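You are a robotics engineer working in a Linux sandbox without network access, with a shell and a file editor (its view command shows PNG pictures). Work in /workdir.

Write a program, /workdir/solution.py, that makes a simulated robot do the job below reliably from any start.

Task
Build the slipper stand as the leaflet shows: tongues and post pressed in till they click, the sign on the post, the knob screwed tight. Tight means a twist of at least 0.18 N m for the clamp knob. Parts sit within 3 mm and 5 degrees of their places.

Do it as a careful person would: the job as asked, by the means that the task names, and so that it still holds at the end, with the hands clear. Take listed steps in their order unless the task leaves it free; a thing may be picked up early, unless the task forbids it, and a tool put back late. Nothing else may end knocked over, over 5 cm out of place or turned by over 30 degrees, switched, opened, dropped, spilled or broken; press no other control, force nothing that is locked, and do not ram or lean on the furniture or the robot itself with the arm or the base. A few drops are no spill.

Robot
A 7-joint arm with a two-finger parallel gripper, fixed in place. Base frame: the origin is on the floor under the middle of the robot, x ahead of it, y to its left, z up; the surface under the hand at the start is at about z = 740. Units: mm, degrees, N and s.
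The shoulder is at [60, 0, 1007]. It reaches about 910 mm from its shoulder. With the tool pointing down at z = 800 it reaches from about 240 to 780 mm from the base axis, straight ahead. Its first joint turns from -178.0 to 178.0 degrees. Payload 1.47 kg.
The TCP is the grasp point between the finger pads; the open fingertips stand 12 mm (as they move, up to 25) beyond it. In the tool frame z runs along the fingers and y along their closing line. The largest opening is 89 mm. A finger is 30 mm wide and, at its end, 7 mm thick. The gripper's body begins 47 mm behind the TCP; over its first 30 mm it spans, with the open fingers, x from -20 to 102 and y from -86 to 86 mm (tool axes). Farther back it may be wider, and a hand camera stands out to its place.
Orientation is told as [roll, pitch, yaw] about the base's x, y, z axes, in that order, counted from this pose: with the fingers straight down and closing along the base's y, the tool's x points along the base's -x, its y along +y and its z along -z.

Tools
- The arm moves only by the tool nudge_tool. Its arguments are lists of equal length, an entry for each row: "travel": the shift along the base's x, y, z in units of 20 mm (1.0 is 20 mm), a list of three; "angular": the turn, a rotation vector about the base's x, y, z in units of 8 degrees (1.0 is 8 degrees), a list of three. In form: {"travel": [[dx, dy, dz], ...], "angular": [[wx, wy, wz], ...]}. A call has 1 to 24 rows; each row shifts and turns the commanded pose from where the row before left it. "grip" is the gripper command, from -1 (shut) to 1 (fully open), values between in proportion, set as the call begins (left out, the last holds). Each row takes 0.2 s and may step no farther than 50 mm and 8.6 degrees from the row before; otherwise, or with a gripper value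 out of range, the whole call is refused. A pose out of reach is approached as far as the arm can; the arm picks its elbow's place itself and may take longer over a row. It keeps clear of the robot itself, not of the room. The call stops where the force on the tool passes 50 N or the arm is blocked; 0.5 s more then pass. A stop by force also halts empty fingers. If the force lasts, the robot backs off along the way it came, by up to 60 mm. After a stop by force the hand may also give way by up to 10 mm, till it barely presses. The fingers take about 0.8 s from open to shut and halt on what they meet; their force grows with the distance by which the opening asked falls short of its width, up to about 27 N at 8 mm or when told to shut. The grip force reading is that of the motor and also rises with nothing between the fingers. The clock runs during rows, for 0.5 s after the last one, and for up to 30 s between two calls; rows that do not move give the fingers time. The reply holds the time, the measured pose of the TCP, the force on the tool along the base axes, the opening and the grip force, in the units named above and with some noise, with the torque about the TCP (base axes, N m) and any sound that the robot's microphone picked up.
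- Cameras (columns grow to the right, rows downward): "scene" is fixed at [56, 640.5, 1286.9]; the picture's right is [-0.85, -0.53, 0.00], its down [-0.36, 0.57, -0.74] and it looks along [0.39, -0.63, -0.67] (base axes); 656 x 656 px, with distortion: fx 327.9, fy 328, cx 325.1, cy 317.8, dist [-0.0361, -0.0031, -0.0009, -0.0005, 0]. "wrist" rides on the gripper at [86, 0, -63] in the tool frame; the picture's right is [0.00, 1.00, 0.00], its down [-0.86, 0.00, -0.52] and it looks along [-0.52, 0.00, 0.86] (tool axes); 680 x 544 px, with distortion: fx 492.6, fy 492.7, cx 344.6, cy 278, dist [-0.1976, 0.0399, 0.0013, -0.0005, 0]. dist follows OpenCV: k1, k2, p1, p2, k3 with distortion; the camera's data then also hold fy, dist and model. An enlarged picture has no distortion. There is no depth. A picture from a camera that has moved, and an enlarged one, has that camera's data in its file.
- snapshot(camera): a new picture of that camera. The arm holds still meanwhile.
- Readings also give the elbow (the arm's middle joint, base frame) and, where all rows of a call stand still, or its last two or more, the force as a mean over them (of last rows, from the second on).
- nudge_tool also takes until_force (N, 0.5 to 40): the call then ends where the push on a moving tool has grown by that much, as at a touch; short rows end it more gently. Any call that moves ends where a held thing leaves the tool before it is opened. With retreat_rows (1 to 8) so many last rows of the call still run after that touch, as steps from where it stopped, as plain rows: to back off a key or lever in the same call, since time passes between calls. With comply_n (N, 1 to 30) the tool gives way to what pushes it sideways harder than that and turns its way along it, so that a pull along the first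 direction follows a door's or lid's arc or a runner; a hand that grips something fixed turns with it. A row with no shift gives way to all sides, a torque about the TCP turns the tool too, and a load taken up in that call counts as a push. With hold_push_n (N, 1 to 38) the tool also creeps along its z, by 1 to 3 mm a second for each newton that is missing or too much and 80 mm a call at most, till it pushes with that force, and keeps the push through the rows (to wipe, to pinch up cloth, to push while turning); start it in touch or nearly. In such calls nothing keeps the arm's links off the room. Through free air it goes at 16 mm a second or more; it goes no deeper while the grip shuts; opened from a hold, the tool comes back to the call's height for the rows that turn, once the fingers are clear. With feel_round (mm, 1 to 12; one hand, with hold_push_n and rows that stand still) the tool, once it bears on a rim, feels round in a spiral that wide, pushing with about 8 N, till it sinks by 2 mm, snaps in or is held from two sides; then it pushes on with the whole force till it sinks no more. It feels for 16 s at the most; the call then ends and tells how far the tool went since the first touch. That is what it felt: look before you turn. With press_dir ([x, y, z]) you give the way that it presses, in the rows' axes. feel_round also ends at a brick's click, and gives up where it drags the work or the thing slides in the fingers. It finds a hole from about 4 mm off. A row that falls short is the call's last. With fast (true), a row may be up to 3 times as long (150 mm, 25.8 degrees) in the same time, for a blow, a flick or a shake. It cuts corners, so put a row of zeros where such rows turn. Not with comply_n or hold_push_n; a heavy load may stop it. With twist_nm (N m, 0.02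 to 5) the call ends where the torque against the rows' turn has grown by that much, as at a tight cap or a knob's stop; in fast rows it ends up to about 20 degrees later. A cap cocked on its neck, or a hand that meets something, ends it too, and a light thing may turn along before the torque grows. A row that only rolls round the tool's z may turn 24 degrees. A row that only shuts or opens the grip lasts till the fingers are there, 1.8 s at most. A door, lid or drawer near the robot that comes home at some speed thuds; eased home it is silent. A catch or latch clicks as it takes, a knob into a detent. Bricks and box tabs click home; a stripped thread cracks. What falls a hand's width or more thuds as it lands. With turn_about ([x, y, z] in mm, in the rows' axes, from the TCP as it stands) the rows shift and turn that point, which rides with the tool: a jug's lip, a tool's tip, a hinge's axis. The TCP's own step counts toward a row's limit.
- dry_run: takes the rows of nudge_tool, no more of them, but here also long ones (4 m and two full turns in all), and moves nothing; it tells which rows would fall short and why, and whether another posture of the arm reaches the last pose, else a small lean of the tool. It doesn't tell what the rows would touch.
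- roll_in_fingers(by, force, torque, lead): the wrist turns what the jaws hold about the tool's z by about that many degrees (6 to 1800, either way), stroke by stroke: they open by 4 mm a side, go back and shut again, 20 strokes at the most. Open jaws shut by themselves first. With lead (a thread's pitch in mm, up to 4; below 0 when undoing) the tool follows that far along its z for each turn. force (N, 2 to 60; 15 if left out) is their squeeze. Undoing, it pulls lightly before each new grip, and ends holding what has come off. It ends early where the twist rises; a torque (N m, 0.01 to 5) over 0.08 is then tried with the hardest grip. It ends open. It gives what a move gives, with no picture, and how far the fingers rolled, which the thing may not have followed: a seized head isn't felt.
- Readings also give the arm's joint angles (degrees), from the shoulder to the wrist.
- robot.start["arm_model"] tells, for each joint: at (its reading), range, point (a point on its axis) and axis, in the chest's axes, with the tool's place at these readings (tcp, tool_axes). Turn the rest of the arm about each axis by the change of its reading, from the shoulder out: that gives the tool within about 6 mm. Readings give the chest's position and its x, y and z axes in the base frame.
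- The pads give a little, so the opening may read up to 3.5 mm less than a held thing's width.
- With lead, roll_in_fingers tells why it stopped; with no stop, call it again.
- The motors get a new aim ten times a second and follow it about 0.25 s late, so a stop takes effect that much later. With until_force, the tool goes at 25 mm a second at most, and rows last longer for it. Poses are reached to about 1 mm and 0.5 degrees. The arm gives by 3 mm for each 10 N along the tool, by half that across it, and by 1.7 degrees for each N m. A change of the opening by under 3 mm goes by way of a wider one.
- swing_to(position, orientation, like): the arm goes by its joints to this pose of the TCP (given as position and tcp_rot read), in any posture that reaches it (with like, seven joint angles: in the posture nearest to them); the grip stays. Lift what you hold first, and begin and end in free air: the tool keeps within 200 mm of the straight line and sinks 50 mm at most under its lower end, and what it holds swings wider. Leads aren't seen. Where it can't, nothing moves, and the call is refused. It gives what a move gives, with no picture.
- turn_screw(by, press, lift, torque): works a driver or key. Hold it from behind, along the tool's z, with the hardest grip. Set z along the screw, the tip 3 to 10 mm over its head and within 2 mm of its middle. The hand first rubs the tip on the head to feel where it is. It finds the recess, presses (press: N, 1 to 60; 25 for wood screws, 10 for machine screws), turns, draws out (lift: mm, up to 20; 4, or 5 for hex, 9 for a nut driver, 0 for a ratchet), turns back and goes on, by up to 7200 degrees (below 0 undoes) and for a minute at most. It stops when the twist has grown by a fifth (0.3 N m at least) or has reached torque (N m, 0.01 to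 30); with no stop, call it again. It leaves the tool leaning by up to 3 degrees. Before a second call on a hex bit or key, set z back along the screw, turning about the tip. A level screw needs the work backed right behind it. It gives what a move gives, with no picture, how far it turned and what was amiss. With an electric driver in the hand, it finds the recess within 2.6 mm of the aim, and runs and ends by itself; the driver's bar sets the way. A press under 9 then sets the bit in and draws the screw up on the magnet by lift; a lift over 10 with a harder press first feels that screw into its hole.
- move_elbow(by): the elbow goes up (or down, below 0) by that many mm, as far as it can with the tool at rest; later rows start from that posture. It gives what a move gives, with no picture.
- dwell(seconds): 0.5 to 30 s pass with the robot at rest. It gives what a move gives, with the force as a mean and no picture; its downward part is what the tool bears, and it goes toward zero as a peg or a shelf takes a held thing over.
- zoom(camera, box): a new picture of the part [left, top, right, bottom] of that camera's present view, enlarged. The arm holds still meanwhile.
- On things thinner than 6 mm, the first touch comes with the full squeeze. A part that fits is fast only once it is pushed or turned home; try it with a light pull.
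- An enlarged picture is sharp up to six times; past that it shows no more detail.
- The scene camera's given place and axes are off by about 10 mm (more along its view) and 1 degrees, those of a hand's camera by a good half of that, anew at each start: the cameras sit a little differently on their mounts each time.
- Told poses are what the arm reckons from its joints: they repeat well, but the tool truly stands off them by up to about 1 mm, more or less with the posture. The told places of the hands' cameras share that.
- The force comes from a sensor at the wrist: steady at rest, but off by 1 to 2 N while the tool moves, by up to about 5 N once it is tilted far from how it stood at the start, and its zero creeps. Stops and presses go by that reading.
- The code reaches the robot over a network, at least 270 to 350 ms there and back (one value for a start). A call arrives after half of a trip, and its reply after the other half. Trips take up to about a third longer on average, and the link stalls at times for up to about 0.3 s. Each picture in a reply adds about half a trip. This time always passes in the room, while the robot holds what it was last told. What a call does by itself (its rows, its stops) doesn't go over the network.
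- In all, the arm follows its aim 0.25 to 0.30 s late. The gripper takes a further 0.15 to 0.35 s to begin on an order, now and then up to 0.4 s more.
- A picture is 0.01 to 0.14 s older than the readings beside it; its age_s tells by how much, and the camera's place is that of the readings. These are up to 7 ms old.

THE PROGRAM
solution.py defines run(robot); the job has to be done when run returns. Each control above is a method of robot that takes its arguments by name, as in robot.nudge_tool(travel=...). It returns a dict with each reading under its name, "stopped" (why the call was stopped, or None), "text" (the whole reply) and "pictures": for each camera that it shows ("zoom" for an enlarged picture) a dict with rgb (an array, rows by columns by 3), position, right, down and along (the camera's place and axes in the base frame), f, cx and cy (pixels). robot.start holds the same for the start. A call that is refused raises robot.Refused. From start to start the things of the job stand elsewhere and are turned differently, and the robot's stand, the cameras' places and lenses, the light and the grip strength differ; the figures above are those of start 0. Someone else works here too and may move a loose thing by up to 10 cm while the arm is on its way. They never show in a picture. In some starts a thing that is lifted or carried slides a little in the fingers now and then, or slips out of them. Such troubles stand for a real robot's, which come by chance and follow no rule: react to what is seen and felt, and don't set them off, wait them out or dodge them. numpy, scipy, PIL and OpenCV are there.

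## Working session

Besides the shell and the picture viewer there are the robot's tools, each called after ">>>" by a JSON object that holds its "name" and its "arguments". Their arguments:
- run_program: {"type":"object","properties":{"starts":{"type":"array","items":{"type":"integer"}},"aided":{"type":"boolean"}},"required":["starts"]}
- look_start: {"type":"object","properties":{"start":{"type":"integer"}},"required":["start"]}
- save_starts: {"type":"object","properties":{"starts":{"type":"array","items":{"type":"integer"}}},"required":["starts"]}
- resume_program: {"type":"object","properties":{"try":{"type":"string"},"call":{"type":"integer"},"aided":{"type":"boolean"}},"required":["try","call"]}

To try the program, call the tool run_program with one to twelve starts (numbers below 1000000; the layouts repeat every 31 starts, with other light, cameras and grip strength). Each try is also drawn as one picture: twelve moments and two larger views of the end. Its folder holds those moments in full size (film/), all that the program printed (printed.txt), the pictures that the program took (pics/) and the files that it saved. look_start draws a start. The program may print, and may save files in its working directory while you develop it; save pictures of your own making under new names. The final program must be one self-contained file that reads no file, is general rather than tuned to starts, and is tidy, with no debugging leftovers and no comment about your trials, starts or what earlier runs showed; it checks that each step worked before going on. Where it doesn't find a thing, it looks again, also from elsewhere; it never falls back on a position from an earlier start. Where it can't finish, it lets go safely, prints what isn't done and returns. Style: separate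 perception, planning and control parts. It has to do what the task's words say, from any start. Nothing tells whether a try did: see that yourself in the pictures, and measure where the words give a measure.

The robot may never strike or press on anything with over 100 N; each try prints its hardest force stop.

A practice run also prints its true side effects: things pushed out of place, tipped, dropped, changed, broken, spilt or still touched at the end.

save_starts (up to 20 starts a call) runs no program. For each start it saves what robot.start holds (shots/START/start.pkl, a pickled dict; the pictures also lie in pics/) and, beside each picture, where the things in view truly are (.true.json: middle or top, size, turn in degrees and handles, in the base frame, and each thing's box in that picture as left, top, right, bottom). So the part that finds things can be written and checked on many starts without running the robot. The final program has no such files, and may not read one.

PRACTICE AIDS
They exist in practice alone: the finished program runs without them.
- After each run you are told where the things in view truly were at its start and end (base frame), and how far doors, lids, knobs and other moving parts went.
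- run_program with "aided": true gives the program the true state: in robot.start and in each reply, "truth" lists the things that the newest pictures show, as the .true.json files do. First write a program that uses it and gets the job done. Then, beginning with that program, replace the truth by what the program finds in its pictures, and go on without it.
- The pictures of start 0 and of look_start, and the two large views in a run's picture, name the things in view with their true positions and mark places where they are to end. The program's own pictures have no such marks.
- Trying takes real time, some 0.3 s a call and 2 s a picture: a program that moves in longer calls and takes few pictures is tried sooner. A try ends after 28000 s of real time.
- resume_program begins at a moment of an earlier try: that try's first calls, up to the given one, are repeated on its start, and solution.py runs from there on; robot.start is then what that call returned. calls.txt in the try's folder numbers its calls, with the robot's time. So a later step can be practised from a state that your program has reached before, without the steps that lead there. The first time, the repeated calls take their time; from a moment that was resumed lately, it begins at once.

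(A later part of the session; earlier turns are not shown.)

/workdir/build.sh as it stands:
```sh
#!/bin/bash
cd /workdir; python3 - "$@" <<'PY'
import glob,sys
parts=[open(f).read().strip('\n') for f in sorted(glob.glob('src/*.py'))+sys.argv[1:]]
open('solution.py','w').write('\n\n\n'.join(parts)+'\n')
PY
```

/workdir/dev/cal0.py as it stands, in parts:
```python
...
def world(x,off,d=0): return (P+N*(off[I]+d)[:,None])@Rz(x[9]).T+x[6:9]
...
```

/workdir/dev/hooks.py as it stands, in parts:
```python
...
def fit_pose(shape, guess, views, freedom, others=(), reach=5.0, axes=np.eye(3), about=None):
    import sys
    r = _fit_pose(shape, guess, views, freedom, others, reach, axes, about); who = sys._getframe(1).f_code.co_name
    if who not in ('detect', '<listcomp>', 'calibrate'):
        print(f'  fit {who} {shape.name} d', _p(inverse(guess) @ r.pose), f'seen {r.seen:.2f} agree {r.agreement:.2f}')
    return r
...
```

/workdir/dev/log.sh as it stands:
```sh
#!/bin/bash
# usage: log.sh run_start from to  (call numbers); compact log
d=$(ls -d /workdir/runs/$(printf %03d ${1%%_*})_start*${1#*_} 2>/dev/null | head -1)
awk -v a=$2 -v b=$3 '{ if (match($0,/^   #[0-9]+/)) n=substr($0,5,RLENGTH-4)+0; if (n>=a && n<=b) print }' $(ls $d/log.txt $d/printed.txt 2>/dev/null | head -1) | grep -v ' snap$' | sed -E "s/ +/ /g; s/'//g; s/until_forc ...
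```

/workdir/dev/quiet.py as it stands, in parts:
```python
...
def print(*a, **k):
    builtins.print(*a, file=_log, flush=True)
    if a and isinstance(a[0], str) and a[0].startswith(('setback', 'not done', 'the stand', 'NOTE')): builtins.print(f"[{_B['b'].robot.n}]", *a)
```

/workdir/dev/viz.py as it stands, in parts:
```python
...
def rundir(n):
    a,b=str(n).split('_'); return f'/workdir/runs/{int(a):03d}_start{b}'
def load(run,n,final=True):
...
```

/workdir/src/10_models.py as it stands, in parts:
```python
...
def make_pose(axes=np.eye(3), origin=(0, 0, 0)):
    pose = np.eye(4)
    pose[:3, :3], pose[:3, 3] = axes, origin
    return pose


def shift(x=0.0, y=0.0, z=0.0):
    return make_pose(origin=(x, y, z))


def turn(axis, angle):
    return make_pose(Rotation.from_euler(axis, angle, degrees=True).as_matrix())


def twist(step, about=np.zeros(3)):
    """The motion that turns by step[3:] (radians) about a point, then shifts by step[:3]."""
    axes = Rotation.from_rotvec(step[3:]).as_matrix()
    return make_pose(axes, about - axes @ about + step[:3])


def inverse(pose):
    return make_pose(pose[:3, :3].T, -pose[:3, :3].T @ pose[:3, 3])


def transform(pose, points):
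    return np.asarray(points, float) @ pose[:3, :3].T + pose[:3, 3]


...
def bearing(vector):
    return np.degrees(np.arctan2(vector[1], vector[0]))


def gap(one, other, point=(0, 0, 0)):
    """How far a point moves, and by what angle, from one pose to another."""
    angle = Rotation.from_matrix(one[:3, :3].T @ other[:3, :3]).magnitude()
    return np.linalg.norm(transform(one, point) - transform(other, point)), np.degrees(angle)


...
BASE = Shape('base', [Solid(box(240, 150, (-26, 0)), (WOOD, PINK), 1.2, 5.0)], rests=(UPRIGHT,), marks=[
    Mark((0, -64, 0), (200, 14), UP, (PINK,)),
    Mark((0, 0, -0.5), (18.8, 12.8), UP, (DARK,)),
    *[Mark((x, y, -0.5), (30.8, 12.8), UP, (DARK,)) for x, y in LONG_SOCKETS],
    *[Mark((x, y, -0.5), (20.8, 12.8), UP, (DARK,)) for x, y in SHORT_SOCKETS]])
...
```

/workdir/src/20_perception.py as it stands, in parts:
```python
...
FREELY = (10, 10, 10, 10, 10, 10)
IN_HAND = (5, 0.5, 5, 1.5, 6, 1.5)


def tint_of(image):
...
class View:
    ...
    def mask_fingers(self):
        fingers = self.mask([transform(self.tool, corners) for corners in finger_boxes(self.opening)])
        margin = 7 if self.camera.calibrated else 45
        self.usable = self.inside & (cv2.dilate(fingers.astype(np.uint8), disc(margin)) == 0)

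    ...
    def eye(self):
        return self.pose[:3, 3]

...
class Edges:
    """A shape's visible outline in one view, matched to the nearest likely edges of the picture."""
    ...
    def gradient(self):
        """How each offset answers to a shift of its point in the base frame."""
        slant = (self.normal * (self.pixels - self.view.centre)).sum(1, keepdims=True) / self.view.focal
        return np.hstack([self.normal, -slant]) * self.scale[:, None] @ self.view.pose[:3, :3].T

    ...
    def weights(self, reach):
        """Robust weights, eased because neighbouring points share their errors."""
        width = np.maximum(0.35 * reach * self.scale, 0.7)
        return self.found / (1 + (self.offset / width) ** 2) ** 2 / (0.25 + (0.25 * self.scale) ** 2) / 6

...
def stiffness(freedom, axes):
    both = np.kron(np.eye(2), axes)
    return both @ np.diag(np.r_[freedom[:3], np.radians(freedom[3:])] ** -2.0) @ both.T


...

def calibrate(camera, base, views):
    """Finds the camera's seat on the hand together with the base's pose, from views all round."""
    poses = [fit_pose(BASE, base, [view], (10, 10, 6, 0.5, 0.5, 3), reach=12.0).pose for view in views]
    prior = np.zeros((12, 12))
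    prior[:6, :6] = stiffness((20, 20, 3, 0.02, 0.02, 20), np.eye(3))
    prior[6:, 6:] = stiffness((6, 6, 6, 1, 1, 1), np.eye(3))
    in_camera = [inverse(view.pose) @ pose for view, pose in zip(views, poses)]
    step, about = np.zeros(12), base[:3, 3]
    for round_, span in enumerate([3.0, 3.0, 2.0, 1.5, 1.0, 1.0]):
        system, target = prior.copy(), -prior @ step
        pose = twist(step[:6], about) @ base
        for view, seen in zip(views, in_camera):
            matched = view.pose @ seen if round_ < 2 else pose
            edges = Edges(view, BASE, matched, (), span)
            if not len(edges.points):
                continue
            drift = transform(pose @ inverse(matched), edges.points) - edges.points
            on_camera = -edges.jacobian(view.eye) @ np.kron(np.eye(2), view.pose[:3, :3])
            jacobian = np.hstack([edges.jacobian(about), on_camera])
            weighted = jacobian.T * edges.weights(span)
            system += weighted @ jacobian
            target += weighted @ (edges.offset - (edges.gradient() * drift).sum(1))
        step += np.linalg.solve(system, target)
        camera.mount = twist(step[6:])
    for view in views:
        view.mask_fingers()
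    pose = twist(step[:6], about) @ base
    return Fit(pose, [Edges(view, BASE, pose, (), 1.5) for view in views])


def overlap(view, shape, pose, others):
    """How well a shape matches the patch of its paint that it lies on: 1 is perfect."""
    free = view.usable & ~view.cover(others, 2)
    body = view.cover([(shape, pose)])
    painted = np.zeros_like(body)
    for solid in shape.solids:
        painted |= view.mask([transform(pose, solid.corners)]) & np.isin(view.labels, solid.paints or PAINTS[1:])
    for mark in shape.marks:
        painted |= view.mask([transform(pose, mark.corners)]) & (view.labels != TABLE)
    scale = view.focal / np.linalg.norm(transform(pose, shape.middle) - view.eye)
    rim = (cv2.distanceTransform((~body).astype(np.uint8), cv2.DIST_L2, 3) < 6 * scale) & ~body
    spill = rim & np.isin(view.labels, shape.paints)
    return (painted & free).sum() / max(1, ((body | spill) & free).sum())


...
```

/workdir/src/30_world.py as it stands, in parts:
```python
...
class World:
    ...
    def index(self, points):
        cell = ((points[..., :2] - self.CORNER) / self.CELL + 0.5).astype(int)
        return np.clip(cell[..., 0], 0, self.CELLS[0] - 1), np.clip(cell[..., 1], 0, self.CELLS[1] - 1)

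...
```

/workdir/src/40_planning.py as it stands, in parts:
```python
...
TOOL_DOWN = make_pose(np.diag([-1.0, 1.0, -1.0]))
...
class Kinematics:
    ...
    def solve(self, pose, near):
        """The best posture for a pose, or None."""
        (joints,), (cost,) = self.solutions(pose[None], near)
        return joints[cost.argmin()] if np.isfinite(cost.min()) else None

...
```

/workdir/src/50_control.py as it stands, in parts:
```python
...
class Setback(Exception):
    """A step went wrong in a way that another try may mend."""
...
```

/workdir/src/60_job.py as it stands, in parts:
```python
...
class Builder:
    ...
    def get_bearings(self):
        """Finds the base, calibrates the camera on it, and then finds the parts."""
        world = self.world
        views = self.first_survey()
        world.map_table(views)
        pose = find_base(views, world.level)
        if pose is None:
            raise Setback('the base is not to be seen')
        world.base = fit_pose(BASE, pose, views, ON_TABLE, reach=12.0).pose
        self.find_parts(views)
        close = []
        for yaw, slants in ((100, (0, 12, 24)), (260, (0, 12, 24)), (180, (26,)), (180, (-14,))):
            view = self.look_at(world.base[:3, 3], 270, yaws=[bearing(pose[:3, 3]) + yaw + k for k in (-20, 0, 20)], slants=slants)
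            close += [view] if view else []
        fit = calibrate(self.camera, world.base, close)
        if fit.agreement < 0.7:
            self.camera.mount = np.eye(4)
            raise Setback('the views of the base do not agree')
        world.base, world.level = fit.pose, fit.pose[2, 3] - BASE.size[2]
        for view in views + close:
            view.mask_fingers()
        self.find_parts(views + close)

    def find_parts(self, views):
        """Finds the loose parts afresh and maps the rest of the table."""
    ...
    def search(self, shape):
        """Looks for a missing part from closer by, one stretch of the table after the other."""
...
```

View /workdir/pics/a.png

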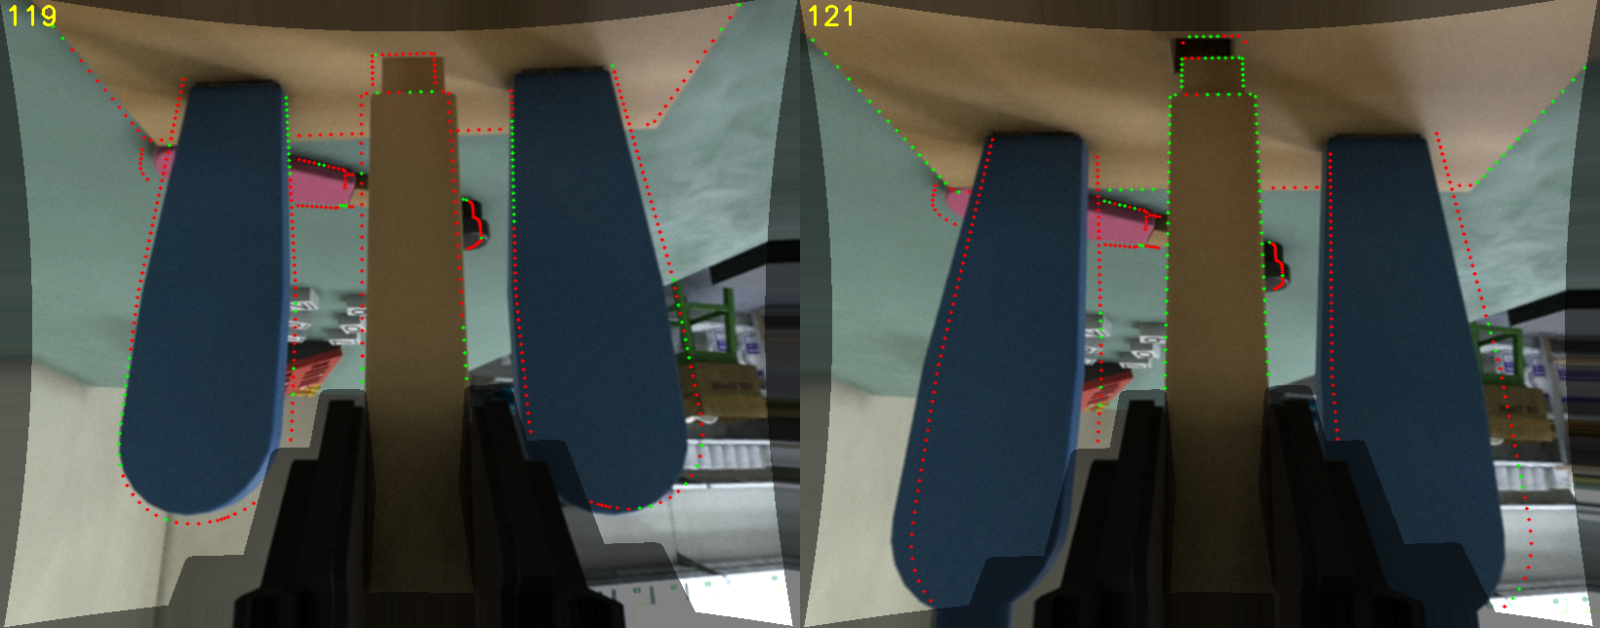

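```bash
cd /workdir/dev; cat viz.py; cat > t_dbg.py <<'E'
from viz import *
import re
for run in ('19_42','19_45','19_46'):
    d=glob.glob(f'/workdir/runs/019_start{run[3:]}')[0]; log=open(d+'/log.txt').read()
    for f in sorted(glob.glob(d+'/v*.pkl'))[:42]:
        n=int(f[-7:-4]); D=pickle.load(open(f,'rb')); p=D['pic']
        tool=S.make_pose(S.Rotation.from_euler('xyz',D['rot'],degrees=True).as_matrix()@S.TOOL_DOWN[:3,:3],D['pos'])
        told=S.make_pose(S.Rotation.from_matrix(np.column_stack([p['right'],p['down'],p['along']])).as_matrix(),p['position'])
        prev=re.search(rf'#{n-1} (\w+)',log).group(1)
        g=S.gap(told@S.inverse(S.CAMERA_IN_TOOL),tool)
        if prev.startswith('swing') or g[0]>.5: print(run,n,prev,np.round(g,2),p.get('age_s'),end=' | ')
    print()
print(p.keys())
E
python3 t_dbg.py
```

```text
import numpy as np, cv2, pickle, json, sys
sys.path.insert(0,'/workdir')
import solution as S
np.set_printoptions(suppress=True,precision=2,linewidth=200)
PAL=np.array([[60,110,60],[230,230,230],[60,150,210],[200,120,255],[230,120,30],[20,20,220],[0,255,255],[120,120,120],[0,0,0]],np.uint8)
def tool_of(o): return S.make_pose(S.Rotation.from_euler('xyz',o['tcp_rot'],degrees=True).as_matrix()@np.diag([-1.,1,-1]),o['position'])
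def draw(v,things=(),others=(),labels=False):
    im=PAL[v.labels].copy() if labels else np.clip(v.image[...,::-1]*130/v.level,0,255).astype(np.uint8).copy()
    im[~v.usable]//=2
    for sh,p in things:
        e=S.Edges(v,sh,p,others,1.5)
        for u,o,f,s in zip(e.pixels,e.offset,e.found,e.scale):
            cv2.circle(im,tuple((u*8).astype(int)),10,(0,255,0) if abs(o)<max(.7*s,1.2) and f>.5 else (0,0,255),-1,cv2.LINE_AA,3)
    return im
def tiles(ims,cols,w,out='a'):
    ims=[cv2.resize(i,(w,int(i.shape[0]*w/i.shape[1])),interpolation=cv2.INTER_AREA) for i in ims]
    while len(ims)%cols: ims.append(ims[0]*0)
    cv2.imwrite(f'/workdir/pics/{out}.png',np.vstack([np.hstack(ims[i:i+cols]) for i in range(0,len(ims),cols)]))
NAMES={'base':'stand base','long tongue':'long tongue','short tongue':'short tongue','post':'stand post','sign':'sign','knob':'knob'}
SH={s.name:s for s in (S.BASE,S.LONG,S.SHORT,S.POST,S.SIGN,S.KNOB)}
import glob
def rundir(n):
    a,b=str(n).split('_'); return f'/workdir/runs/{int(a):03d}_start{b}'
def load(run,n,final=True):
    d=pickle.load(open(f'{rundir(run)}/v{n:03d}.pkl','rb')); cam=S.Camera(); cam.mount=d['mount']; cam.table_tint=d['tint']
    if d['tint'] is None:
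        for f in sorted(glob.glob(f'{rundir(run)}/v*.pkl')):
            e=pickle.load(open(f,'rb'))
            if e['tint'] is not None: cam.table_tint=e['tint']; break
        else: cam.learn_colours([d['pic']])
    v=S.View(cam,d['pic'],tool_of(dict(tcp_rot=d['rot'],position=d['pos'])),d['w']); v.d=d
    v.things=[(SH[n],p) for n,p in d['things']]; v.load=[(SH[d['held']],v.tool@d['in_hand'])] if d['held'] else []
    return v
def show(v,labels=False):
    im=draw(v,labels=labels); al=v.things+v.load
    for t in al:
        e=S.Edges(v,t[0],t[1],[o for o in al if o is not t],1.5)
        for u,o,f,s in zip(e.pixels,e.offset,e.found,e.scale):
            cv2.circle(im,tuple((u*8).astype(int)),10,(0,255,0) if abs(o)<max(.7*s,1.2) and f>.5 else (0,0,255),-1,cv2.LINE_AA,3)
    return im
19_42 4 swing0 [1.6  0.17] 0.051 | 19_42 6 swing0 [1.86 0.12] 0.037 | 19_42 8 swing0 [2.21 0.28] 0.031 | 19_42 10 swing0 [2.16 0.07] 0.025 | 19_42 12 swing0 [1.56 0.09] 0.036 | 19_42 14 swing0 [1.78 0.22] 0.036 | 19_42 17 swing0 [1.86 0.1 ] 0.045 | 19_42 22 swing0 [1.87 0.17] 0.036 | 19_42 25 swing0 [1.65 0.11] 0.037 | 19_42 28 swing0 [1.37 0.11] 0.047 | 19_42 32 swing0 [1.8  0.08] 0.026 | 19_42 38 swing0 [1.91 0.1 ] 0.041 | 19_42 49 nudge1 [1.94 0.17] 0.022 | 19_42 58 nudge5 [1.71 0.1 ] 0.019 | 19_42 60 nudge5 [1.81 0.11] 0.023 | 19_42 69 nudge1 [1.62 0.08] 0.025 | 19_42 76 swing0 [2.1  0.11] 0.021 | 19_42 87 nudge1 [2.01 0.15] 0.041 | 19_42 98 nudge5 [1.73 0.11] 0.035 | 19_42 100 nudge5 [1.63 0.11] 0.022 | 19_42 110 nudge4 [2.03 0.08] 0.018 | 19_42 119 swing0 [1.47 0.07] 0.041 | 19_42 121 nudge5 [1.45 0.06] 0.021 | 19_42 126 nudge4 [1.69 0.1 ] 0.039 | 19_42 128 nudge4 [1.67 0.12] 0.023 | 19_42 133 nudge4 [1.64 0.1 ] 0.05 | 19_42 139 nudge4 [1.49 0.12] 0.028 | 19_42 141 nudge4 [1.7  0.08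] 0.025 | 19_42 143 nudge4 [1.43 0.1 ] 0.018 | 19_42 145 nudge4 [1.91 0.1 ] 0.028 | 19_42 150 nudge5 [1.68 0.1 ] 0.018 | 19_42 157 swing0 [1.53 0.13] 0.035 | 19_42 159 swing0 [1.82 0.13] 0.051 | 19_42 161 swing0 [2.01 0.15] 0.046 | 19_42 163 swing0 [1.55 0.25] 0.043 | 19_42 165 swing0 [1.86 0.12] 0.028 | 19_42 167 swing0 [1.5 0.1] 0.025 | 19_42 171 swing0 [1.04 0.13] 0.039 | 19_42 177 nudge1 [2.08 0.14] 0.032 | 19_42 186 nudge5 [1.62 0.09] 0.023 | 19_42 190 swing0 [1.51 0.12] 0.028 | 19_42 192 swing0 [1.83 0.04] 0.037 | 
19_45 4 swing0 [1.79 0.2 ] 0.032 | 19_45 6 swing0 [1.67 0.17] 0.045 | 19_45 8 swing0 [1.66 0.12] 0.045 | 19_45 10 swing0 [2.39 0.1 ] 0.025 | 19_45 12 swing0 [1.64 0.11] 0.041 | 19_45 14 swing0 [2.09 0.36] 0.025 | 19_45 17 swing0 [2.03 0.07] 0.044 | 19_45 22 swing0 [1.34 0.11] 0.049 | 19_45 25 swing0 [1.86 0.21] 0.026 | 19_45 28 swing0 [2.24 0.06] 0.027 | 19_45 32 swing0 [1.84 0.16] 0.045 | 19_45 38 swing0 [1.86 0.11] 0.051 | 19_45 49 nudge1 [1.54 0.08] 0.029 | 19_45 58 nudge6 [1.62 0.09] 0.041 | 19_45 60 nudge5 [1.79 0.11] 0.027 | 19_45 69 nudge1 [1.92 0.12] 0.029 | 19_45 73 swing0 [2.5  0.27] 0.035 | 19_45 75 swing0 [2.04 0.13] 0.024 | 19_45 77 swing0 [1.8  0.15] 0.03 | 19_45 79 swing0 [2.05 0.09] 0.03 | 19_45 81 swing0 [2.04 0.1 ] 0.036 | 19_45 83 swing0 [2.06 0.25] 0.042 | 19_45 86 swing0 [2.38 0.23] 0.052 | 19_45 90 swing0 [2.35 0.13] 0.035 | 19_45 92 swing0 [2.61 0.11] 0.041 | 19_45 94 swing0 [1.92 0.11] 0.025 | 19_45 96 swing0 [2.56 0.26] 0.045 | 19_45 98 swing0 [1.81 0.17] 0.048 | 19_45 100 swing0 [1.51 0.29] 0.022 | 19_45 103 swing0 [1.87 0.24] 0.03 | 19_45 107 swing0 [2.79 0.11] 0.029 | 19_45 109 swing0 [1.7  0.15] 0.034 | 19_45 111 swing0 [2.7  0.08] 0.044 | 19_45 113 swing0 [1.83 0.1 ] 0.047 | 19_45 115 swing0 [1.74 0.09] 0.049 | 19_45 117 swing0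 [2.06 0.21] 0.025 | 19_45 120 swing0 [2.32 0.14] 0.034 | 19_45 124 swing0 [1.98 0.11] 0.037 | 19_45 126 swing0 [2.06 0.09] 0.053 | 19_45 128 swing0 [1.69 0.11] 0.025 | 19_45 130 swing0 [2.28 0.21] 0.022 | 19_45 132 swing0 [1.78 0.08] 0.031 | 
19_46 4 swing0 [1.51 0.23] 0.077 | 19_46 6 swing0 [1.39 0.11] 0.07 | 19_46 8 swing0 [1.48 0.24] 0.082 | 19_46 10 swing0 [1.64 0.12] 0.086 | 19_46 12 swing0 [1.43 0.2 ] 0.078 | 19_46 14 swing0 [1.78 0.17] 0.081 | 19_46 17 swing0 [1.95 0.05] 0.095 | 19_46 22 swing0 [1.19 0.18] 0.076 | 19_46 25 swing0 [1.78 0.16] 0.095 | 19_46 28 swing0 [1.47 0.23] 0.088 | 19_46 32 swing0 [1.57 0.13] 0.07 | 19_46 38 swing0 [2.5  0.31] 0.096 | 19_46 49 nudge1 [1.64 0.1 ] 0.09 | 19_46 58 nudge5 [0.9  0.12] 0.068 | 19_46 60 nudge5 [1.22 0.1 ] 0.09 | 19_46 65 nudge4 [1.17 0.14] 0.096 | 19_46 67 nudge4 [1.08 0.2 ] 0.099 | 19_46 76 nudge1 [1.53 0.16] 0.094 | 19_46 85 swing0 [2.   0.09] 0.087 | 19_46 97 nudge1 [1.48 0.11] 0.076 | 19_46 106 swing0 [1.85 0.16] 0.082 | 19_46 108 nudge5 [1.75 0.19] 0.073 | 19_46 117 swing0 [2.18 0.24] 0.082 | 19_46 125 swing0 [1.61 0.12] 0.083 | 19_46 127 nudge5 [1.58 0.22] 0.085 | 19_46 133 nudge4 [1.89 0.16] 0.093 | 19_46 135 nudge4 [1.8  0.09] 0.076 | 19_46 137 nudge4 [1.77 0.12] 0.076 | 19_46 142 nudge4 [1.62 0.16] 0.086 | 19_46 148 nudge4 [1.75 0.16] 0.085 | 19_46 150 nudge4 [1.5  0.17] 0.088 | 19_46 155 nudge4 [1.54 0.25] 0.075 | 19_46 157 nudge4 [1.64 0.15] 0.091 | 19_46 164 swing0 [1.63 0.15] 0.07 | 19_46 166 swing0 [1.74 0.18] 0.076 | 19_46 168 swing0 [1.66 0.11] 0.097 | 19_46 170 swing0 [1.27 0.13] 0.086 | 19_46 172 swing0 [1.25 0.11] 0.092 | 19_46 174 swing0 [1.35 0.11] 0.081 | 19_46 178 swing0 [1.48 0.18] 0.098 | 19_46 184 nudge1 [1.29 0.19] 0.097 | 19_46 193 swing0 [1.76 0.16] 0.075 | 
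dict_keys(['position', 'right', 'down', 'along', 'f', 'cx', 'cy', 'fy', 'dist', 'model', 'age_s', 'rgb'])
```

```bash
cd /workdir/dev; cat > t_base.py <<'E'
from viz import *
for run in sys.argv[1:]:
    last=None; out=[]
    for f in sorted(glob.glob(rundir(run)+'/v*.pkl')):
        D=pickle.load(open(f,'rb')); n=int(f[-7:-4])
        if D['base'] is None or not D['truth']: continue
        t=[x for x in (D['truth'] if isinstance(D['truth'],list) else D['truth']['things']) if 'base' in x['name']]
        if not t: continue
        b=D['base']; e=np.r_[b[:3,3]-[0,0,13]-t[0]['centre'],(S.bearing(b[:3,0])-t[0]['yaw']+180)%360-180]
        if last is None or abs(e-last).max()>.25: out.append(f'{n}{D["held"][0] if D["held"] else ""}:{e.round(1)}'); last=e
    print(run,' '.join(out[:16]))
print(t)
E
python3 t_base.py 19_42 19_41 19_46 19_40
```

```text
19_42 17:[ 2.6 -1.1  0.  -0.3] 32:[-2.  -0.9  0.3 -2.4] 60l:[-8.   0.5  0.4 -2.8] 69:[-7.8  1.9  0.4 -2.3] 100l:[-6.7 -4.2  0.3 -1.8] 110:[-5.3 -5.6  0.3 -3.4] 121p:[-6.4 -3.3  0.3 -1.4] 126p:[-6.2 -2.5  0.3 -1.2] 133p:[-6.3 -2.1  0.3 -1.1] 157p:[-6.6 -2.8  0.3 -1.3] 171p:[ 1.1 -3.5  0.3 -4.3] 204p:[ 0.4 -3.8  0.3 -4.2] 237p:[ 0.8 -3.5  0.3 -4.3] 270p:[ 1.5 -3.5  0.3 -4.2] 303p:[ 1.1 -3.6  0.3 -4.3]
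19_41 17:[3.1 1.8 0.  0.6] 32:[ 1.4  1.2 -0.3 -0.8] 61l:[ 0.3  2.8 -0.4 -1. ] 69:[ 0.3  2.3 -0.4 -1. ] 97l:[ 3.8  2.9 -0.4 -0.9] 102l:[ 3.6  2.9 -0.4 -1.1] 112:[ 3.9  2.9 -0.3 -1.2] 139p:[ 2.7  3.5 -0.2 -1.2] 158p:[-0.5  1.7 -0.3  0.7] 176p:[ 1.7  3.1 -0.1 -0.5] 178p:[ 0.   2.4 -0.2 -0.5]
19_46 17:[-2.9  1.6  0.   0.4] 32:[-1.5 -1.2  1.4  1.3] 60l:[-3.5 -3.4  1.7  2.2] 65l:[-3.2 -3.4  1.8  2.4] 67l:[-2.8 -2.9  1.9  2.3] 76:[-2.8 -4.2  2.1  1.3] 108l:[ 2.7 -0.4  2.1  1. ] 127p:[ 3.3 -2.2  2.   1.1] 133p:[ 2.9 -2.1  1.8  1.1] 135p:[ 2.7 -1.7  1.6  0.4] 142p:[ 2.4 -1.6  1.5  0.2] 155p:[ 2.1 -1.3  1.5  0.2] 164p:[ 2.3 -1.3  1.6  0.6] 178p:[ 4.2 -2.4  1.4  0.1] 195p:[ 2.8 -2.1  1.5  0.4] 200p:[ 2.5 -1.6  1.6  0.2]
19_40 18:[-2.  -0.1  0.   1.2] 30:[ 1.6 -0.8 -0.6 -0.8] 62l:[ 1.  -2.  -0.5 -0.9] 69:[ 1.  -1.7 -0.5 -0.8] 98l:[ 0.6 -2.3 -0.3 -0.9] 107:[-0.6 -2.1  0.  -1. ] 135p:[ 1.1  0.6  0.1 -1.1] 143:[ 0.7  0.4  0.2 -1.1] 172s:[ 1.8 -0.1  0.3 -0.8] 181:[ 2.8 -0.1  0.3 -1. ] 212s:[ 1.8  0.1  0.3 -0.9]
[{'name': 'slipper stand base', 'centre': [436.0, -59.0, 753.0], 'size': [240.0, 150.0, 26.0], 'yaw': -62.0, 'tilt': 0, 'foot_top_z': [740.0, 766.0]}]
```

```bash
cd /workdir/dev; grep -h get_bearings ../runs/019_*/log.txt | cut -c1-200; cat > t_cal.py <<'E'
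from viz import *
run=sys.argv[1]; ns=[int(a) for a in sys.argv[2:]]
V=[load(run,n) for n in ns]; late=pickle.load(open(sorted(glob.glob(rundir(run)+'/v*.pkl'))[-1],'rb'))
T=next(x for v in V for x in v.d['truth'] if 'base' in x['name']); true=S.shift(*T['centre'])@S.shift(z=13)@S.turn('z',T['yaw'])
def P(M): return np.r_[M[:3,3],S.Rotation.from_matrix(M[:3,:3]).as_rotvec(degrees=True)].round(2)
for v,n in zip(V,ns):
    v.camera.mount=np.eye(4)
    f=S.fit_pose(S.BASE,true,[v],(10,10,6,.5,.5,3),reach=12.)
    f=S.fit_pose(S.BASE,f.pose,[v],S.FREELY,reach=2.)
    mount=S.inverse(v.told)@true@S.inverse(f.pose)@v.told
    print(n,f'{f.seen:.2f} {f.agreement:.2f}','eye',v.eye.round(),'look',v.told[:3,2].round(2),'mount if true',P(mount))
E
python3 t_cal.py 19_42 4 6 8 10 12 14 17 22 25 28
```

```text
  fit get_bearings base d [-1.79 -1.28  0.   -0.    0.   -0.76] seen 0.28 agree 0.44
  get_bearings 13.4s (array([-0.12,  1.41, 16.17,  0.04, -0.09,  0.53]), array([437.56, -59.81, 765.45,   0.  ,  -0.  , -62.77]))
  fit get_bearings base d [-2.88  1.96  0.01  0.   -0.    0.59] seen 0.56 agree 0.57
  get_bearings 17.0s (array([ 2.18,  0.48, -0.35, -0.06, -0.33,  1.39]), array([596.37,   2.22, 765.73,   0.  ,  -0.  , -92.79]))
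  fit get_bearings base d [-2.28  0.7   0.01 -0.   -0.   -1.29] seen 0.49 agree 0.40
  get_bearings 17.9s (array([-3.35, -2.18, 10.18, -0.71,  0.11,  1.73]), array([569.01, -27.9 , 766.34,   0.  ,  -0.  ,  16.59]))
  fit get_bearings base d [-1.62  0.06  0.    0.    0.   -0.72] seen 0.34 agree 0.77
  get_bearings 13.9s (array([-1.1 ,  3.52, -1.91,  0.47,  0.02,  0.47]), array([ 457.16,   10.8 ,  766.27,   -0.  ,   -0.  , -117.12]))
  fit get_bearings base d [ 1.36  2.07 -0.    0.   -0.   -1.32] seen 0.52 agree 0.76
  get_bearings 14.7s (array([ 4.06,  0.68, -0.15,  0.7 , -0.6 ,  1.89]), array([581.75,  -6.46, 764.18,   0.  ,  -0.  ,  -3.3 ]))
  fit get_bearings base d [ 0.24  1.63  0.    0.   -0.   -0.64] seen 0.38 agree 0.78
  get_bearings 15.2s (array([ 0.97, -1.17, -0.29,  0.01,  0.35, -0.87]), array([501.53,  18.84, 767.41,  -0.  ,   0.  ,   4.25]))
4 0.62 0.90 eye [ 398. -271. 1227.] look [ 0.07 -0.05 -1.  ] mount if true [-11.34  -5.33   3.91  -0.56   1.12  -0.9 ]
6 0.14 0.92 eye [ 573. -332. 1227.] look [ 0.07 -0.05 -1.  ] mount if true [-10.13   9.24   5.72   0.95   0.71  -0.37]
8 0.92 0.94 eye [ 660.    0. 1227.] look [ 0.09  0.   -1.  ] mount if true [-5.44 -4.07 11.31 -0.78  0.22 -0.66]
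10 0.03 1.00 eye [ 573.  329. 1227.] look [ 0.07  0.04 -1.  ] mount if true [-1.4   2.54 -0.2  -0.   -0.04 -0.44]
12 0.21 0.91 eye [ 398.  269. 1228.] look [ 0.07  0.05 -1.  ] mount if true [  4.73 -13.17  -3.71  -1.61  -1.25   0.27]
14 1.00 0.94 eye [ 481.   -1. 1227.] look [ 0.09  0.   -1.  ] mount if true [-2.68 -5.1  10.49 -0.89  0.12 -0.64]
17 0.94 0.99 eye [ 566.  -16. 1037.] look [-0.  0. -1.] mount if true [-5.97 -1.78 10.53 -0.65  0.29 -0.68]
22 0.97 1.00 eye [ 565.  -41. 1037.] look [-0. -0. -1.] mount if true [-1.53 -4.07 10.59 -0.71  0.1  -0.72]
25 1.00 0.99 eye [ 674.    4. 1015.] look [-0.42 -0.13 -0.9 ] mount if true [-4.76 -4.69  9.56 -0.81  0.55 -0.61]
28 0.95 1.00 eye [ 497.  -52. 1025.] look [ 0.23  0.07 -0.97] mount if true [-2.79 -4.13 11.03 -0.71 -0.02 -0.68]
```

```bash
cd /workdir; python3 - <<'E'
p='src/20_perception.py'; s=open(p).read()
a=s.index('def calibrate('); b=s.index('def overlap(')
s=s[:a]+'''def calibrate(camera, base, views):
    """Finds the camera's seat on the hand together with the base's pose, from views near and far.

    Each view may be off by the arm's own small error. Returns the pose and how many views bore it out.
    """
    prior = np.zeros((12, 12))
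    prior[:6, :6] = stiffness((20, 20, 5, 0.02, 0.02, 20), np.eye(3))
    prior[6:, 6:] = stiffness((6, 6, 9, 0.7, 0.7, 0.7), np.eye(3))
    step, about = np.zeros(12), base[:3, 3]
    camera.mount = np.eye(4)
    for reach in (12.0, 4.0, 2.0):
        system, target, good = prior.copy(), -prior @ step, 0
        pose = twist(step[:6], about) @ base
        for view in views:
            rough = fit_pose(BASE, pose, [view], (10, 10, 6, 0.5, 0.5, 3), reach=reach)
            if rough.seen < 0.2 or rough.agreement < 0.7:
                continue
            edges = Edges(view, BASE, rough.pose, (), 1.2)
            drift = transform(pose @ inverse(rough.pose), edges.points) - edges.points
            on_arm = -edges.jacobian(view.eye) @ np.kron(np.eye(2), view.pose[:3, :3])
            jacobian = np.column_stack([on_arm, edges.jacobian(about), on_arm, edges.offset - (edges.gradient() * drift).sum(1)])
            normal = jacobian.T * edges.weights(1.2) @ jacobian
            normal = normal[6:, 6:] - normal[6:, :6] @ np.linalg.solve(normal[:6, :6] + stiffness(ARM_ERROR, np.eye(3)), normal[:6, 6:])
            system, target, good = system + normal[:12, :12], target + normal[:12, 12], good + 1
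        step += np.linalg.solve(system, target)
        camera.mount = twist(step[6:])
    for view in views:
        view.mask_fingers()
    return twist(step[:6], about) @ base, good


'''+s[b:]
s=s.replace("IN_HAND = (5, 0.5, 5, 1.5, 6, 1.5)\n","IN_HAND = (5, 0.5, 5, 1.5, 6, 1.5)\nARM_ERROR = (0.7, 0.7, 0.7, 0.12, 0.12, 0.12)\n")
open(p,'w').write(s)
p='src/60_job.py'; s=open(p).read()
a=s.index('        fit = calibrate('); b=s.index('        self.find_parts(views + close)')
s=s[:a]+'''        pose, good_views = calibrate(self.camera, world.base, views + close)
        if good_views < 4:
            self.camera.mount = np.eye(4)
            raise Setback('the views of the base do not agree')
        world.base, world.level = pose, pose[2, 3] - BASE.size[2]
'''+s[b:]
open(p,'w').write(s)
E
./build.sh; cd dev; cat > t_cal.py <<'E'
from viz import *
def P(M): return np.r_[M[:3,3],S.Rotation.from_matrix(M[:3,:3]).as_rotvec(degrees=True)].round(2)
def one(run):
    fs=sorted(glob.glob(rundir(run)+'/v*.pkl'))[:10]; V=[load(run,int(f[-7:-4])) for f in fs]
    cam=V[0].camera; cam.mount=np.eye(4)
    for v in V: v.camera=cam; v.mask_fingers()
    T=next(x for v in V for x in v.d['truth'] if 'base' in x['name'])
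    b,good=S.calibrate(cam,V[7].d['base'],V)
    e=np.r_[b[:3,3]-[0,0,13]-T['centre'],(S.bearing(b[:3,0])-T['yaw']+180)%360-180]
    res=[S.fit_pose(S.BASE,b,[v],(3,3,1,.15,.15,.7),reach=3.) for v in V]
    return f'{run} {good} err {e.round(1)} mount {P(cam.mount)} resid '+' '.join(f'{S.gap(f.pose,b)[0]:.1f}/{S.gap(f.pose,b)[1]:.1f}' for f in res if f.seen>.2)
from multiprocessing import Pool
with Pool(2) as p: print('\n'.join(p.map(one,sys.argv[1:])))
E
OMP_NUM_THREADS=1 python3 t_cal.py 19_40 19_41 19_42 19_43 19_45 19_46 18_0 18_1 18_2
```

```text
multiprocessing.pool.RemoteTraceback: 
"""
Traceback (most recent call last):
  File "/workdir/dev/t_cal.py", line 8, in one
    b,good=S.calibrate(cam,V[7].d['base'],V)
                           ~^^^
IndexError: list index out of range
"""

The above exception was the direct cause of the following exception:

Traceback (most recent call last):
  File "/workdir/dev/t_cal.py", line 13, in <module>
    with Pool(2) as p: print('\n'.join(p.map(one,sys.argv[1:])))
                                       ~~~~~^^^^^^^^^^^^^^^^^^
IndexError: list index out of range
```

```bash
cd /workdir/dev; OMP_NUM_THREADS=1 python3 t_cal.py 19_40 19_41 19_42 19_43 19_45 19_46 16_31 16_32 16_33 16_37 2>&1 | tail -12
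```

```text
19_40 6 err [ 1.6 -0.9  0.5 -0.4] mount [-0.41  1.53 15.08  0.07  0.03  0.17] resid 0.8/0.1 0.9/0.1 1.1/0.1 0.3/0.0 0.2/0.0 0.3/0.1 0.5/0.1
19_41 8 err [1.2 1.2 0.1 0.1] mount [ 2.5   0.67 -0.67 -0.09 -0.32  0.56] resid 0.8/0.1 0.9/0.1 0.3/0.0 0.7/0.1 0.7/0.1 0.6/0.0 0.2/0.1 0.5/0.1 0.4/0.0 0.6/0.1
19_42 8 err [-2.  -1.1  1.  -0.5] mount [-3.24 -2.06  9.48 -0.72  0.23 -0.15] resid 0.6/0.0 0.3/0.0 0.3/0.0 0.6/0.1 0.3/0.0 0.3/0.0 0.2/0.1 0.4/0.1 0.4/0.0
19_43 7 err [1.1 0.8 0.2 0.1] mount [-1.09  4.06 -1.8   0.55  0.03  0.29] resid 0.4/0.0 0.3/0.0 0.5/0.1 0.3/0.0 0.2/0.0 0.2/0.0 0.2/0.0 0.2/0.0
19_45 8 err [ 2.4  1.3 -0.2 -0.3] mount [ 4.31  0.6  -1.71  0.6  -0.49 -0.1 ] resid 0.5/0.0 0.7/0.0 1.0/0.0 0.3/0.0 0.2/0.0 0.7/0.1 0.4/0.1 0.5/0.1 0.9/0.1
19_46 8 err [-1.  -1.   0.8  0.3] mount [ 1.28 -2.1   0.01 -0.05  0.19  0.15] resid 1.5/0.1 0.4/0.0 1.0/0.0 0.3/0.0 0.8/0.1 0.5/0.0 0.3/0.1 0.4/0.1
16_31 6 err [ 1.2  0.8  0.7 -0.4] mount [-3.65 -1.78  3.61 -0.14  0.37 -0.27] resid 0.6/0.0 0.5/0.0 0.2/0.0 0.3/0.0 0.1/0.0 0.3/0.0
16_32 6 err [-0.4 -2.5  0.5  0.1] mount [-1.1  -4.1   3.3  -0.25 -0.37 -0.16] resid 0.4/0.0 0.7/0.1 0.3/0.0 0.3/0.1 0.2/0.1 0.5/0.1
16_33 7 err [ 0.4 -1.6  0.5  0.5] mount [-0.68 -2.26 -6.93  0.17  0.04  0.13] resid 1.0/0.1 0.3/0.0 0.7/0.1 0.4/0.1 0.1/0.1 0.1/0.0 0.3/0.1
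16_37 7 err [ 1.7 -0.3  0.9  0.4] mount [ 1.24 -6.68  2.62 -0.38  0.77  0.23] resid 0.3/0.0 0.2/0.0 0.4/0.0 0.4/0.0 0.3/0.0 0.1/0.0 0.5/0.0
```

```bash
cd /workdir; dev/log.sh 19_40 211 218 200; echo; dev/log.sh 19_41 184 190 200; echo;  dev/log.sh 19_45 66 69 200; echo; dev/log.sh 19_43 34 40 250;  dev/log.sh 19_43 130 134 250; dev/log.sh 19_43 213 217 250; dev/log.sh 19_43 321 326 250
```

```text
 #211 n5 {uf: 8} [348.9, -29.0, 884.0] [0.0, -30.5, 28.3] mf: [0.6, 0.0, 0.17] w: 44.0 q: [-29.8, -14.2, -8.9, 155.1, -132.5, -36.0, -105.5] 
 fit feel_out short tongue d [ 0.19 0.9 -0.62 0.34 0.09 -0.3 ] seen 0.78 agree 0.93
 fit check_base base d [ 0.35 0.11 -0.01 0. 0.01 -0.07] seen 0.32 agree 0.96
 #213 n12 {uf: 6.0} [350.8, -29.1, 861.8] [-0.1, -30.6, 28.8] force: [2.6, 0.1, -2.4] w: 44.0 q: [-28.1, -10.5, -12.6, 157.8, -125.8, -33.0, -116.0] heard: snap STOPPED
 #214 n1 {grip: 0.39} [349.1, -29.6, 863.0] [-0.1, -30.6, 28.8] mf: [1.14, 0.22, -0.78] w: 62.1 q: [-28.3, -10.9, -12.5, 157.8, -126.4, -33.2, -115.5] 
 #215 n6 [324.8, -42.8, 909.5] [-0.1, -30.6, 28.8] mf: [0.18, -0.21, 0.31] w: 62.1 q: [-33.4, -19.7, -9.9, 154.2, -140.0, -42.3, -101.3] 
== mount sign at call 215
 taking 0.1s (array([ 0. , 0. , 39.02, 180. , -0. , 0. ]), np.float64(50.0), np.float64(1.4), None)
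 #216 n1 {grip: 0.12} [324.8, -42.9, 909.4] [-0.1, -30.6, 28.8] mf: [0.42, 0.1, 0.37] w: 50.0 q: [-33.4, -19.7, -9.9, 154.2, -140.0, -42.3, -101.3] 
setback: there is no clear path
== recover at call 216
 #217 n8 {uf: 15} [324.7, -43.0, 969.9] [-0.1, -30.6, 28.8] mf: [0.34, -0.1, 0.21] w: 50.0 q: [-35.7, -25.3, -4.7, 146.4, -145.8, -52.2, -88.7] 
setback: there is no clear path
== recover at call 217
 #218 n8 {uf: 15} [324.6, -42.6, 1030.0] [-0.1, -30.6, 28.8] mf: [0.36, 0.14, 0.33] w: 50.0 q: [-36.9, -27.9, -1.7, 137.4, -148.7, -61.5, -80.4] 
setback: there is no clear path
== recover at call 218

 #184 swing0 [546.0, 315.2, 1124.9] [0.0, 36.1, -150.0] force: [-0.1, -0.2, -1.1] w: 23.9 q: [36.6, -5.9, -3.0, 112.6, -4.0, 37.3, 5.9] 
 #186 swing0 [629.5, -1.3, 1124.9] [0.0, 36.1, -179.9] force: [-0.6, 0.2, -1.3] w: 23.9 q: [2.7, -7.8, -2.7, 114.5, -0.4, 37.2, 0.0] 
setback: there is no clear path
== recover at call 187
 #188 n8 {uf: 15} [629.5, -0.3, 1184.9] [0.0, 36.0, -179.9] mf: [-0.59, 0.32, -1.43] w: 23.9 q: [2.8, -7.6, -2.6, 104.5, -0.5, 47.0, 0.2] 
 #189 swing0 [372.1, -251.9, 1125.2] [-0.4, 36.0, 145.7] force: [-0.8, 1.1, -1.9] w: 23.9 q: [-34.3, -41.8, -4.8, 141.2, -0.2, 44.7, -4.7] 
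setback: there is no clear path
== recover at call 190

 #66 swing0 [653.1, 241.5, 1057.3] [0.1, 0.2, -171.4] force: [0.2, -0.4, 0.2] w: 69.9 q: [21.7, 40.2, 1.0, 44.9, -0.7, 94.8, 13.9] 
 #67 n10 [708.0, 260.4, 806.1] [-0.4, -0.2, -172.2] mf: [0.2, 0.06, -0.05] w: 69.9 q: [21.2, 58.5, 1.1, 54.4, -0.5, 67.2, 14.2] 
 #68 n1 {grip: 0.75} [708.0, 260.4, 806.3] [-0.4, -0.2, -172.2] mf: [0.22, -0.06, 0.1] w: 78.0 q: [21.2, 58.5, 1.1, 54.4, -0.5, 67.2, 14.2] 
 fit sight long tongue d [-0.36 -0. 2.59 -0. -1.82 -0. ] seen 1.00 agree 0.24
setback: the long tongue is no longer where it was
== recover at call 69

 fit sight long tongue d [-0.62 0. 0.95 0. 0. -0. ] seen 0.66 agree 0.92
 #35 n4 [760.9, -243.5, 796.5] [0.1, 15.2, 179.8] mf: [-0.11, 0.34, 0.03] w: 78.1 q: [-20.4, 56.5, 0.1, 64.2, 7.1, 45.1, -24.6] 
 #36 n9 {uf: 5} [761.2, -243.0, 766.6] [0.1, 15.1, -179.7] mf: [-0.06, 0.31, -0.2] w: 78.1 q: [-20.5, 59.6, 0.4, 63.7, 7.2, 42.7, -25.4] 
 #37 n1 {grip: -1.0} [761.3, -243.2, 766.8] [0.1, 15.2, -179.7] mf: [-0.07, 0.42, 0.01] w: 52.0 q: [-20.5, 59.5, 0.4, 63.8, 7.2, 42.6, -25.4] 
 #38 n5 [761.2, -243.1, 796.7] [0.1, 15.2, -179.7] mf: [-0.18, 0.28, -0.05] w: 0.0 q: [-20.5, 56.6, 0.3, 64.0, 7.0, 45.4, -25.0] stopped in row 5: the held thing left the tool; the commanded pose is now the measured one STOPPED
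setback: the long tongue slipped out of the fingers
== recover at call 38
 #39 n8 {uf: 15} [761.4, -243.2, 857.0] [0.1, 15.2, -179.7] mf: [-0.21, 0.3, 0.25] w: 0.0 q: [-20.5, 52.2, 0.0, 61.7, 6.6, 52.0, -24.2] 
 #40 swing0 [587.1, -292.5, 1077.7] [1.9, 25.5, 163.9] force: [-0.5, 0.3, 0.0] w: 0.0 q: [-28.5, 5.2, -1.8, 101.8, 5.8, 47.9, -16.6] 
 #130 n4 [532.9, 203.7, 797.4] [0.0, 48.1, -36.0] mf: [1.83, -0.57, 0.05] w: 78.4 q: [4.0, 48.4, 6.7, 80.7, 27.5, 88.1, -144.3] 
 #131 n9 {uf: 5} [534.0, 203.2, 767.5] [0.1, 48.1, -35.4] mf: [1.87, -0.6, -0.04] w: 78.4 q: [4.1, 51.9, 6.9, 79.6, 26.8, 86.0, -145.5] 
 #132 n1 {grip: -1.0} [534.0, 203.2, 767.6] [0.1, 48.1, -35.4] mf: [1.8, -0.7, -0.04] w: 52.0 q: [4.1, 51.9, 6.9, 79.6, 26.9, 86.0, -145.6] 
 #133 n5 [534.4, 203.6, 797.3] [0.1, 48.0, -35.4] mf: [1.69, -0.47, -0.02] w: 0.0 q: [3.6, 48.8, 7.4, 80.1, 26.8, 88.3, -144.2] stopped in row 5: the held thing left the tool; the commanded pose is now the measured one STOPPED
setback: the long tongue slipped out of the fingers
== recover at call 133
 #134 n8 {uf: 15} [533.9, 203.7, 857.1] [0.1, 48.0, -35.4] mf: [1.68, -0.6, 0.02] w: 0.0 q: [2.7, 43.4, 8.4, 79.4, 26.8, 93.6, -141.1] 
 #213 n4 [632.4, 146.9, 797.9] [0.3, 48.0, -63.8] mf: [1.74, -0.03, 0.88] w: 70.1 q: [-3.0, 52.9, 3.1, 73.6, 39.8, 81.7, -132.8] 
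 #214 n9 {uf: 5} [631.4, 147.1, 768.1] [-0.3, 47.7, -64.2] mf: [1.59, 0.12, 0.86] w: 70.1 q: [-2.9, 55.9, 3.3, 73.0, 39.5, 79.7, -133.9] 
 #215 n1 {grip: -1.0} [631.6, 147.2, 768.4] [-0.2, 47.7, -64.2] mf: [1.11, -0.06, 2.12] w: 44.0 q: [-2.9, 56.0, 3.4, 72.9, 39.4, 79.8, -133.9] 
 #216 n5 [630.9, 147.2, 797.6] [-0.3, 47.7, -64.2] mf: [1.6, 0.13, 0.53] w: 44.0 q: [-3.2, 52.7, 3.6, 73.9, 39.1, 81.5, -132.3] 
== plug at call 216
setback: there is no clear path
== recover at call 216
 #217 n8 {uf: 15} [630.9, 146.9, 857.6] [-0.3, 47.7, -64.2] mf: [1.65, -0.04, 0.49] w: 44.0 q: [-2.8, 47.2, 2.4, 73.6, 39.6, 86.5, -129.2] 
 #321 n4 [598.3, -335.7, 809.2] [0.0, -0.1, 89.5] mf: [0.08, 0.09, -0.1] w: 49.9 q: [-30.8, 41.8, -1.5, 83.5, 1.3, 54.8, 57.8] 
 #322 n9 {uf: 5} [599.9, -335.7, 778.9] [0.0, -0.1, 89.5] mf: [-0.04, -0.01, -0.04] w: 49.9 q: [-30.6, 44.8, -1.6, 83.7, 1.5, 51.6, 57.7] 
 #323 n1 {grip: -1.0} [599.8, -335.7, 779.1] [0.0, -0.1, 89.5] mf: [-0.01, 0.06, 0.05] w: 24.0 q: [-30.6, 44.7, -1.6, 83.7, 1.5, 51.6, 57.7] 
 #324 n5 [599.3, -334.9, 809.2] [0.0, -0.1, 89.5] mf: [0.05, 0.05, -0.75] w: 24.0 q: [-30.4, 41.8, -1.9, 83.4, 1.6, 54.8, 57.7] 
== hang_sign at call 324
 #325 swing0 [581.3, -139.8, 980.4] [0.1, -0.2, 76.2] force: [0.2, 0.0, -0.2] w: 0.0 q: [-13.5, 13.0, -1.8, 98.5, 0.6, 68.6, 88.3] heard: thud stopped: the held thing left the tool; the commanded pose is now the measured one STOPPED
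setback: the sign slipped out of the fingers
== recover at call 325
 #326 n8 {uf: 15} [581.0, -139.8, 980.0] [0.1, -0.2, 76.3] force: [-0.2, -0.2, -0.2] w: 0.0 q: [-13.5, 13.0, -1.8, 98.6, 0.6, 68.6, 88.3] stopped in row 1: the held thing left the tool; the commanded pose is now the measured one STOPPED
```

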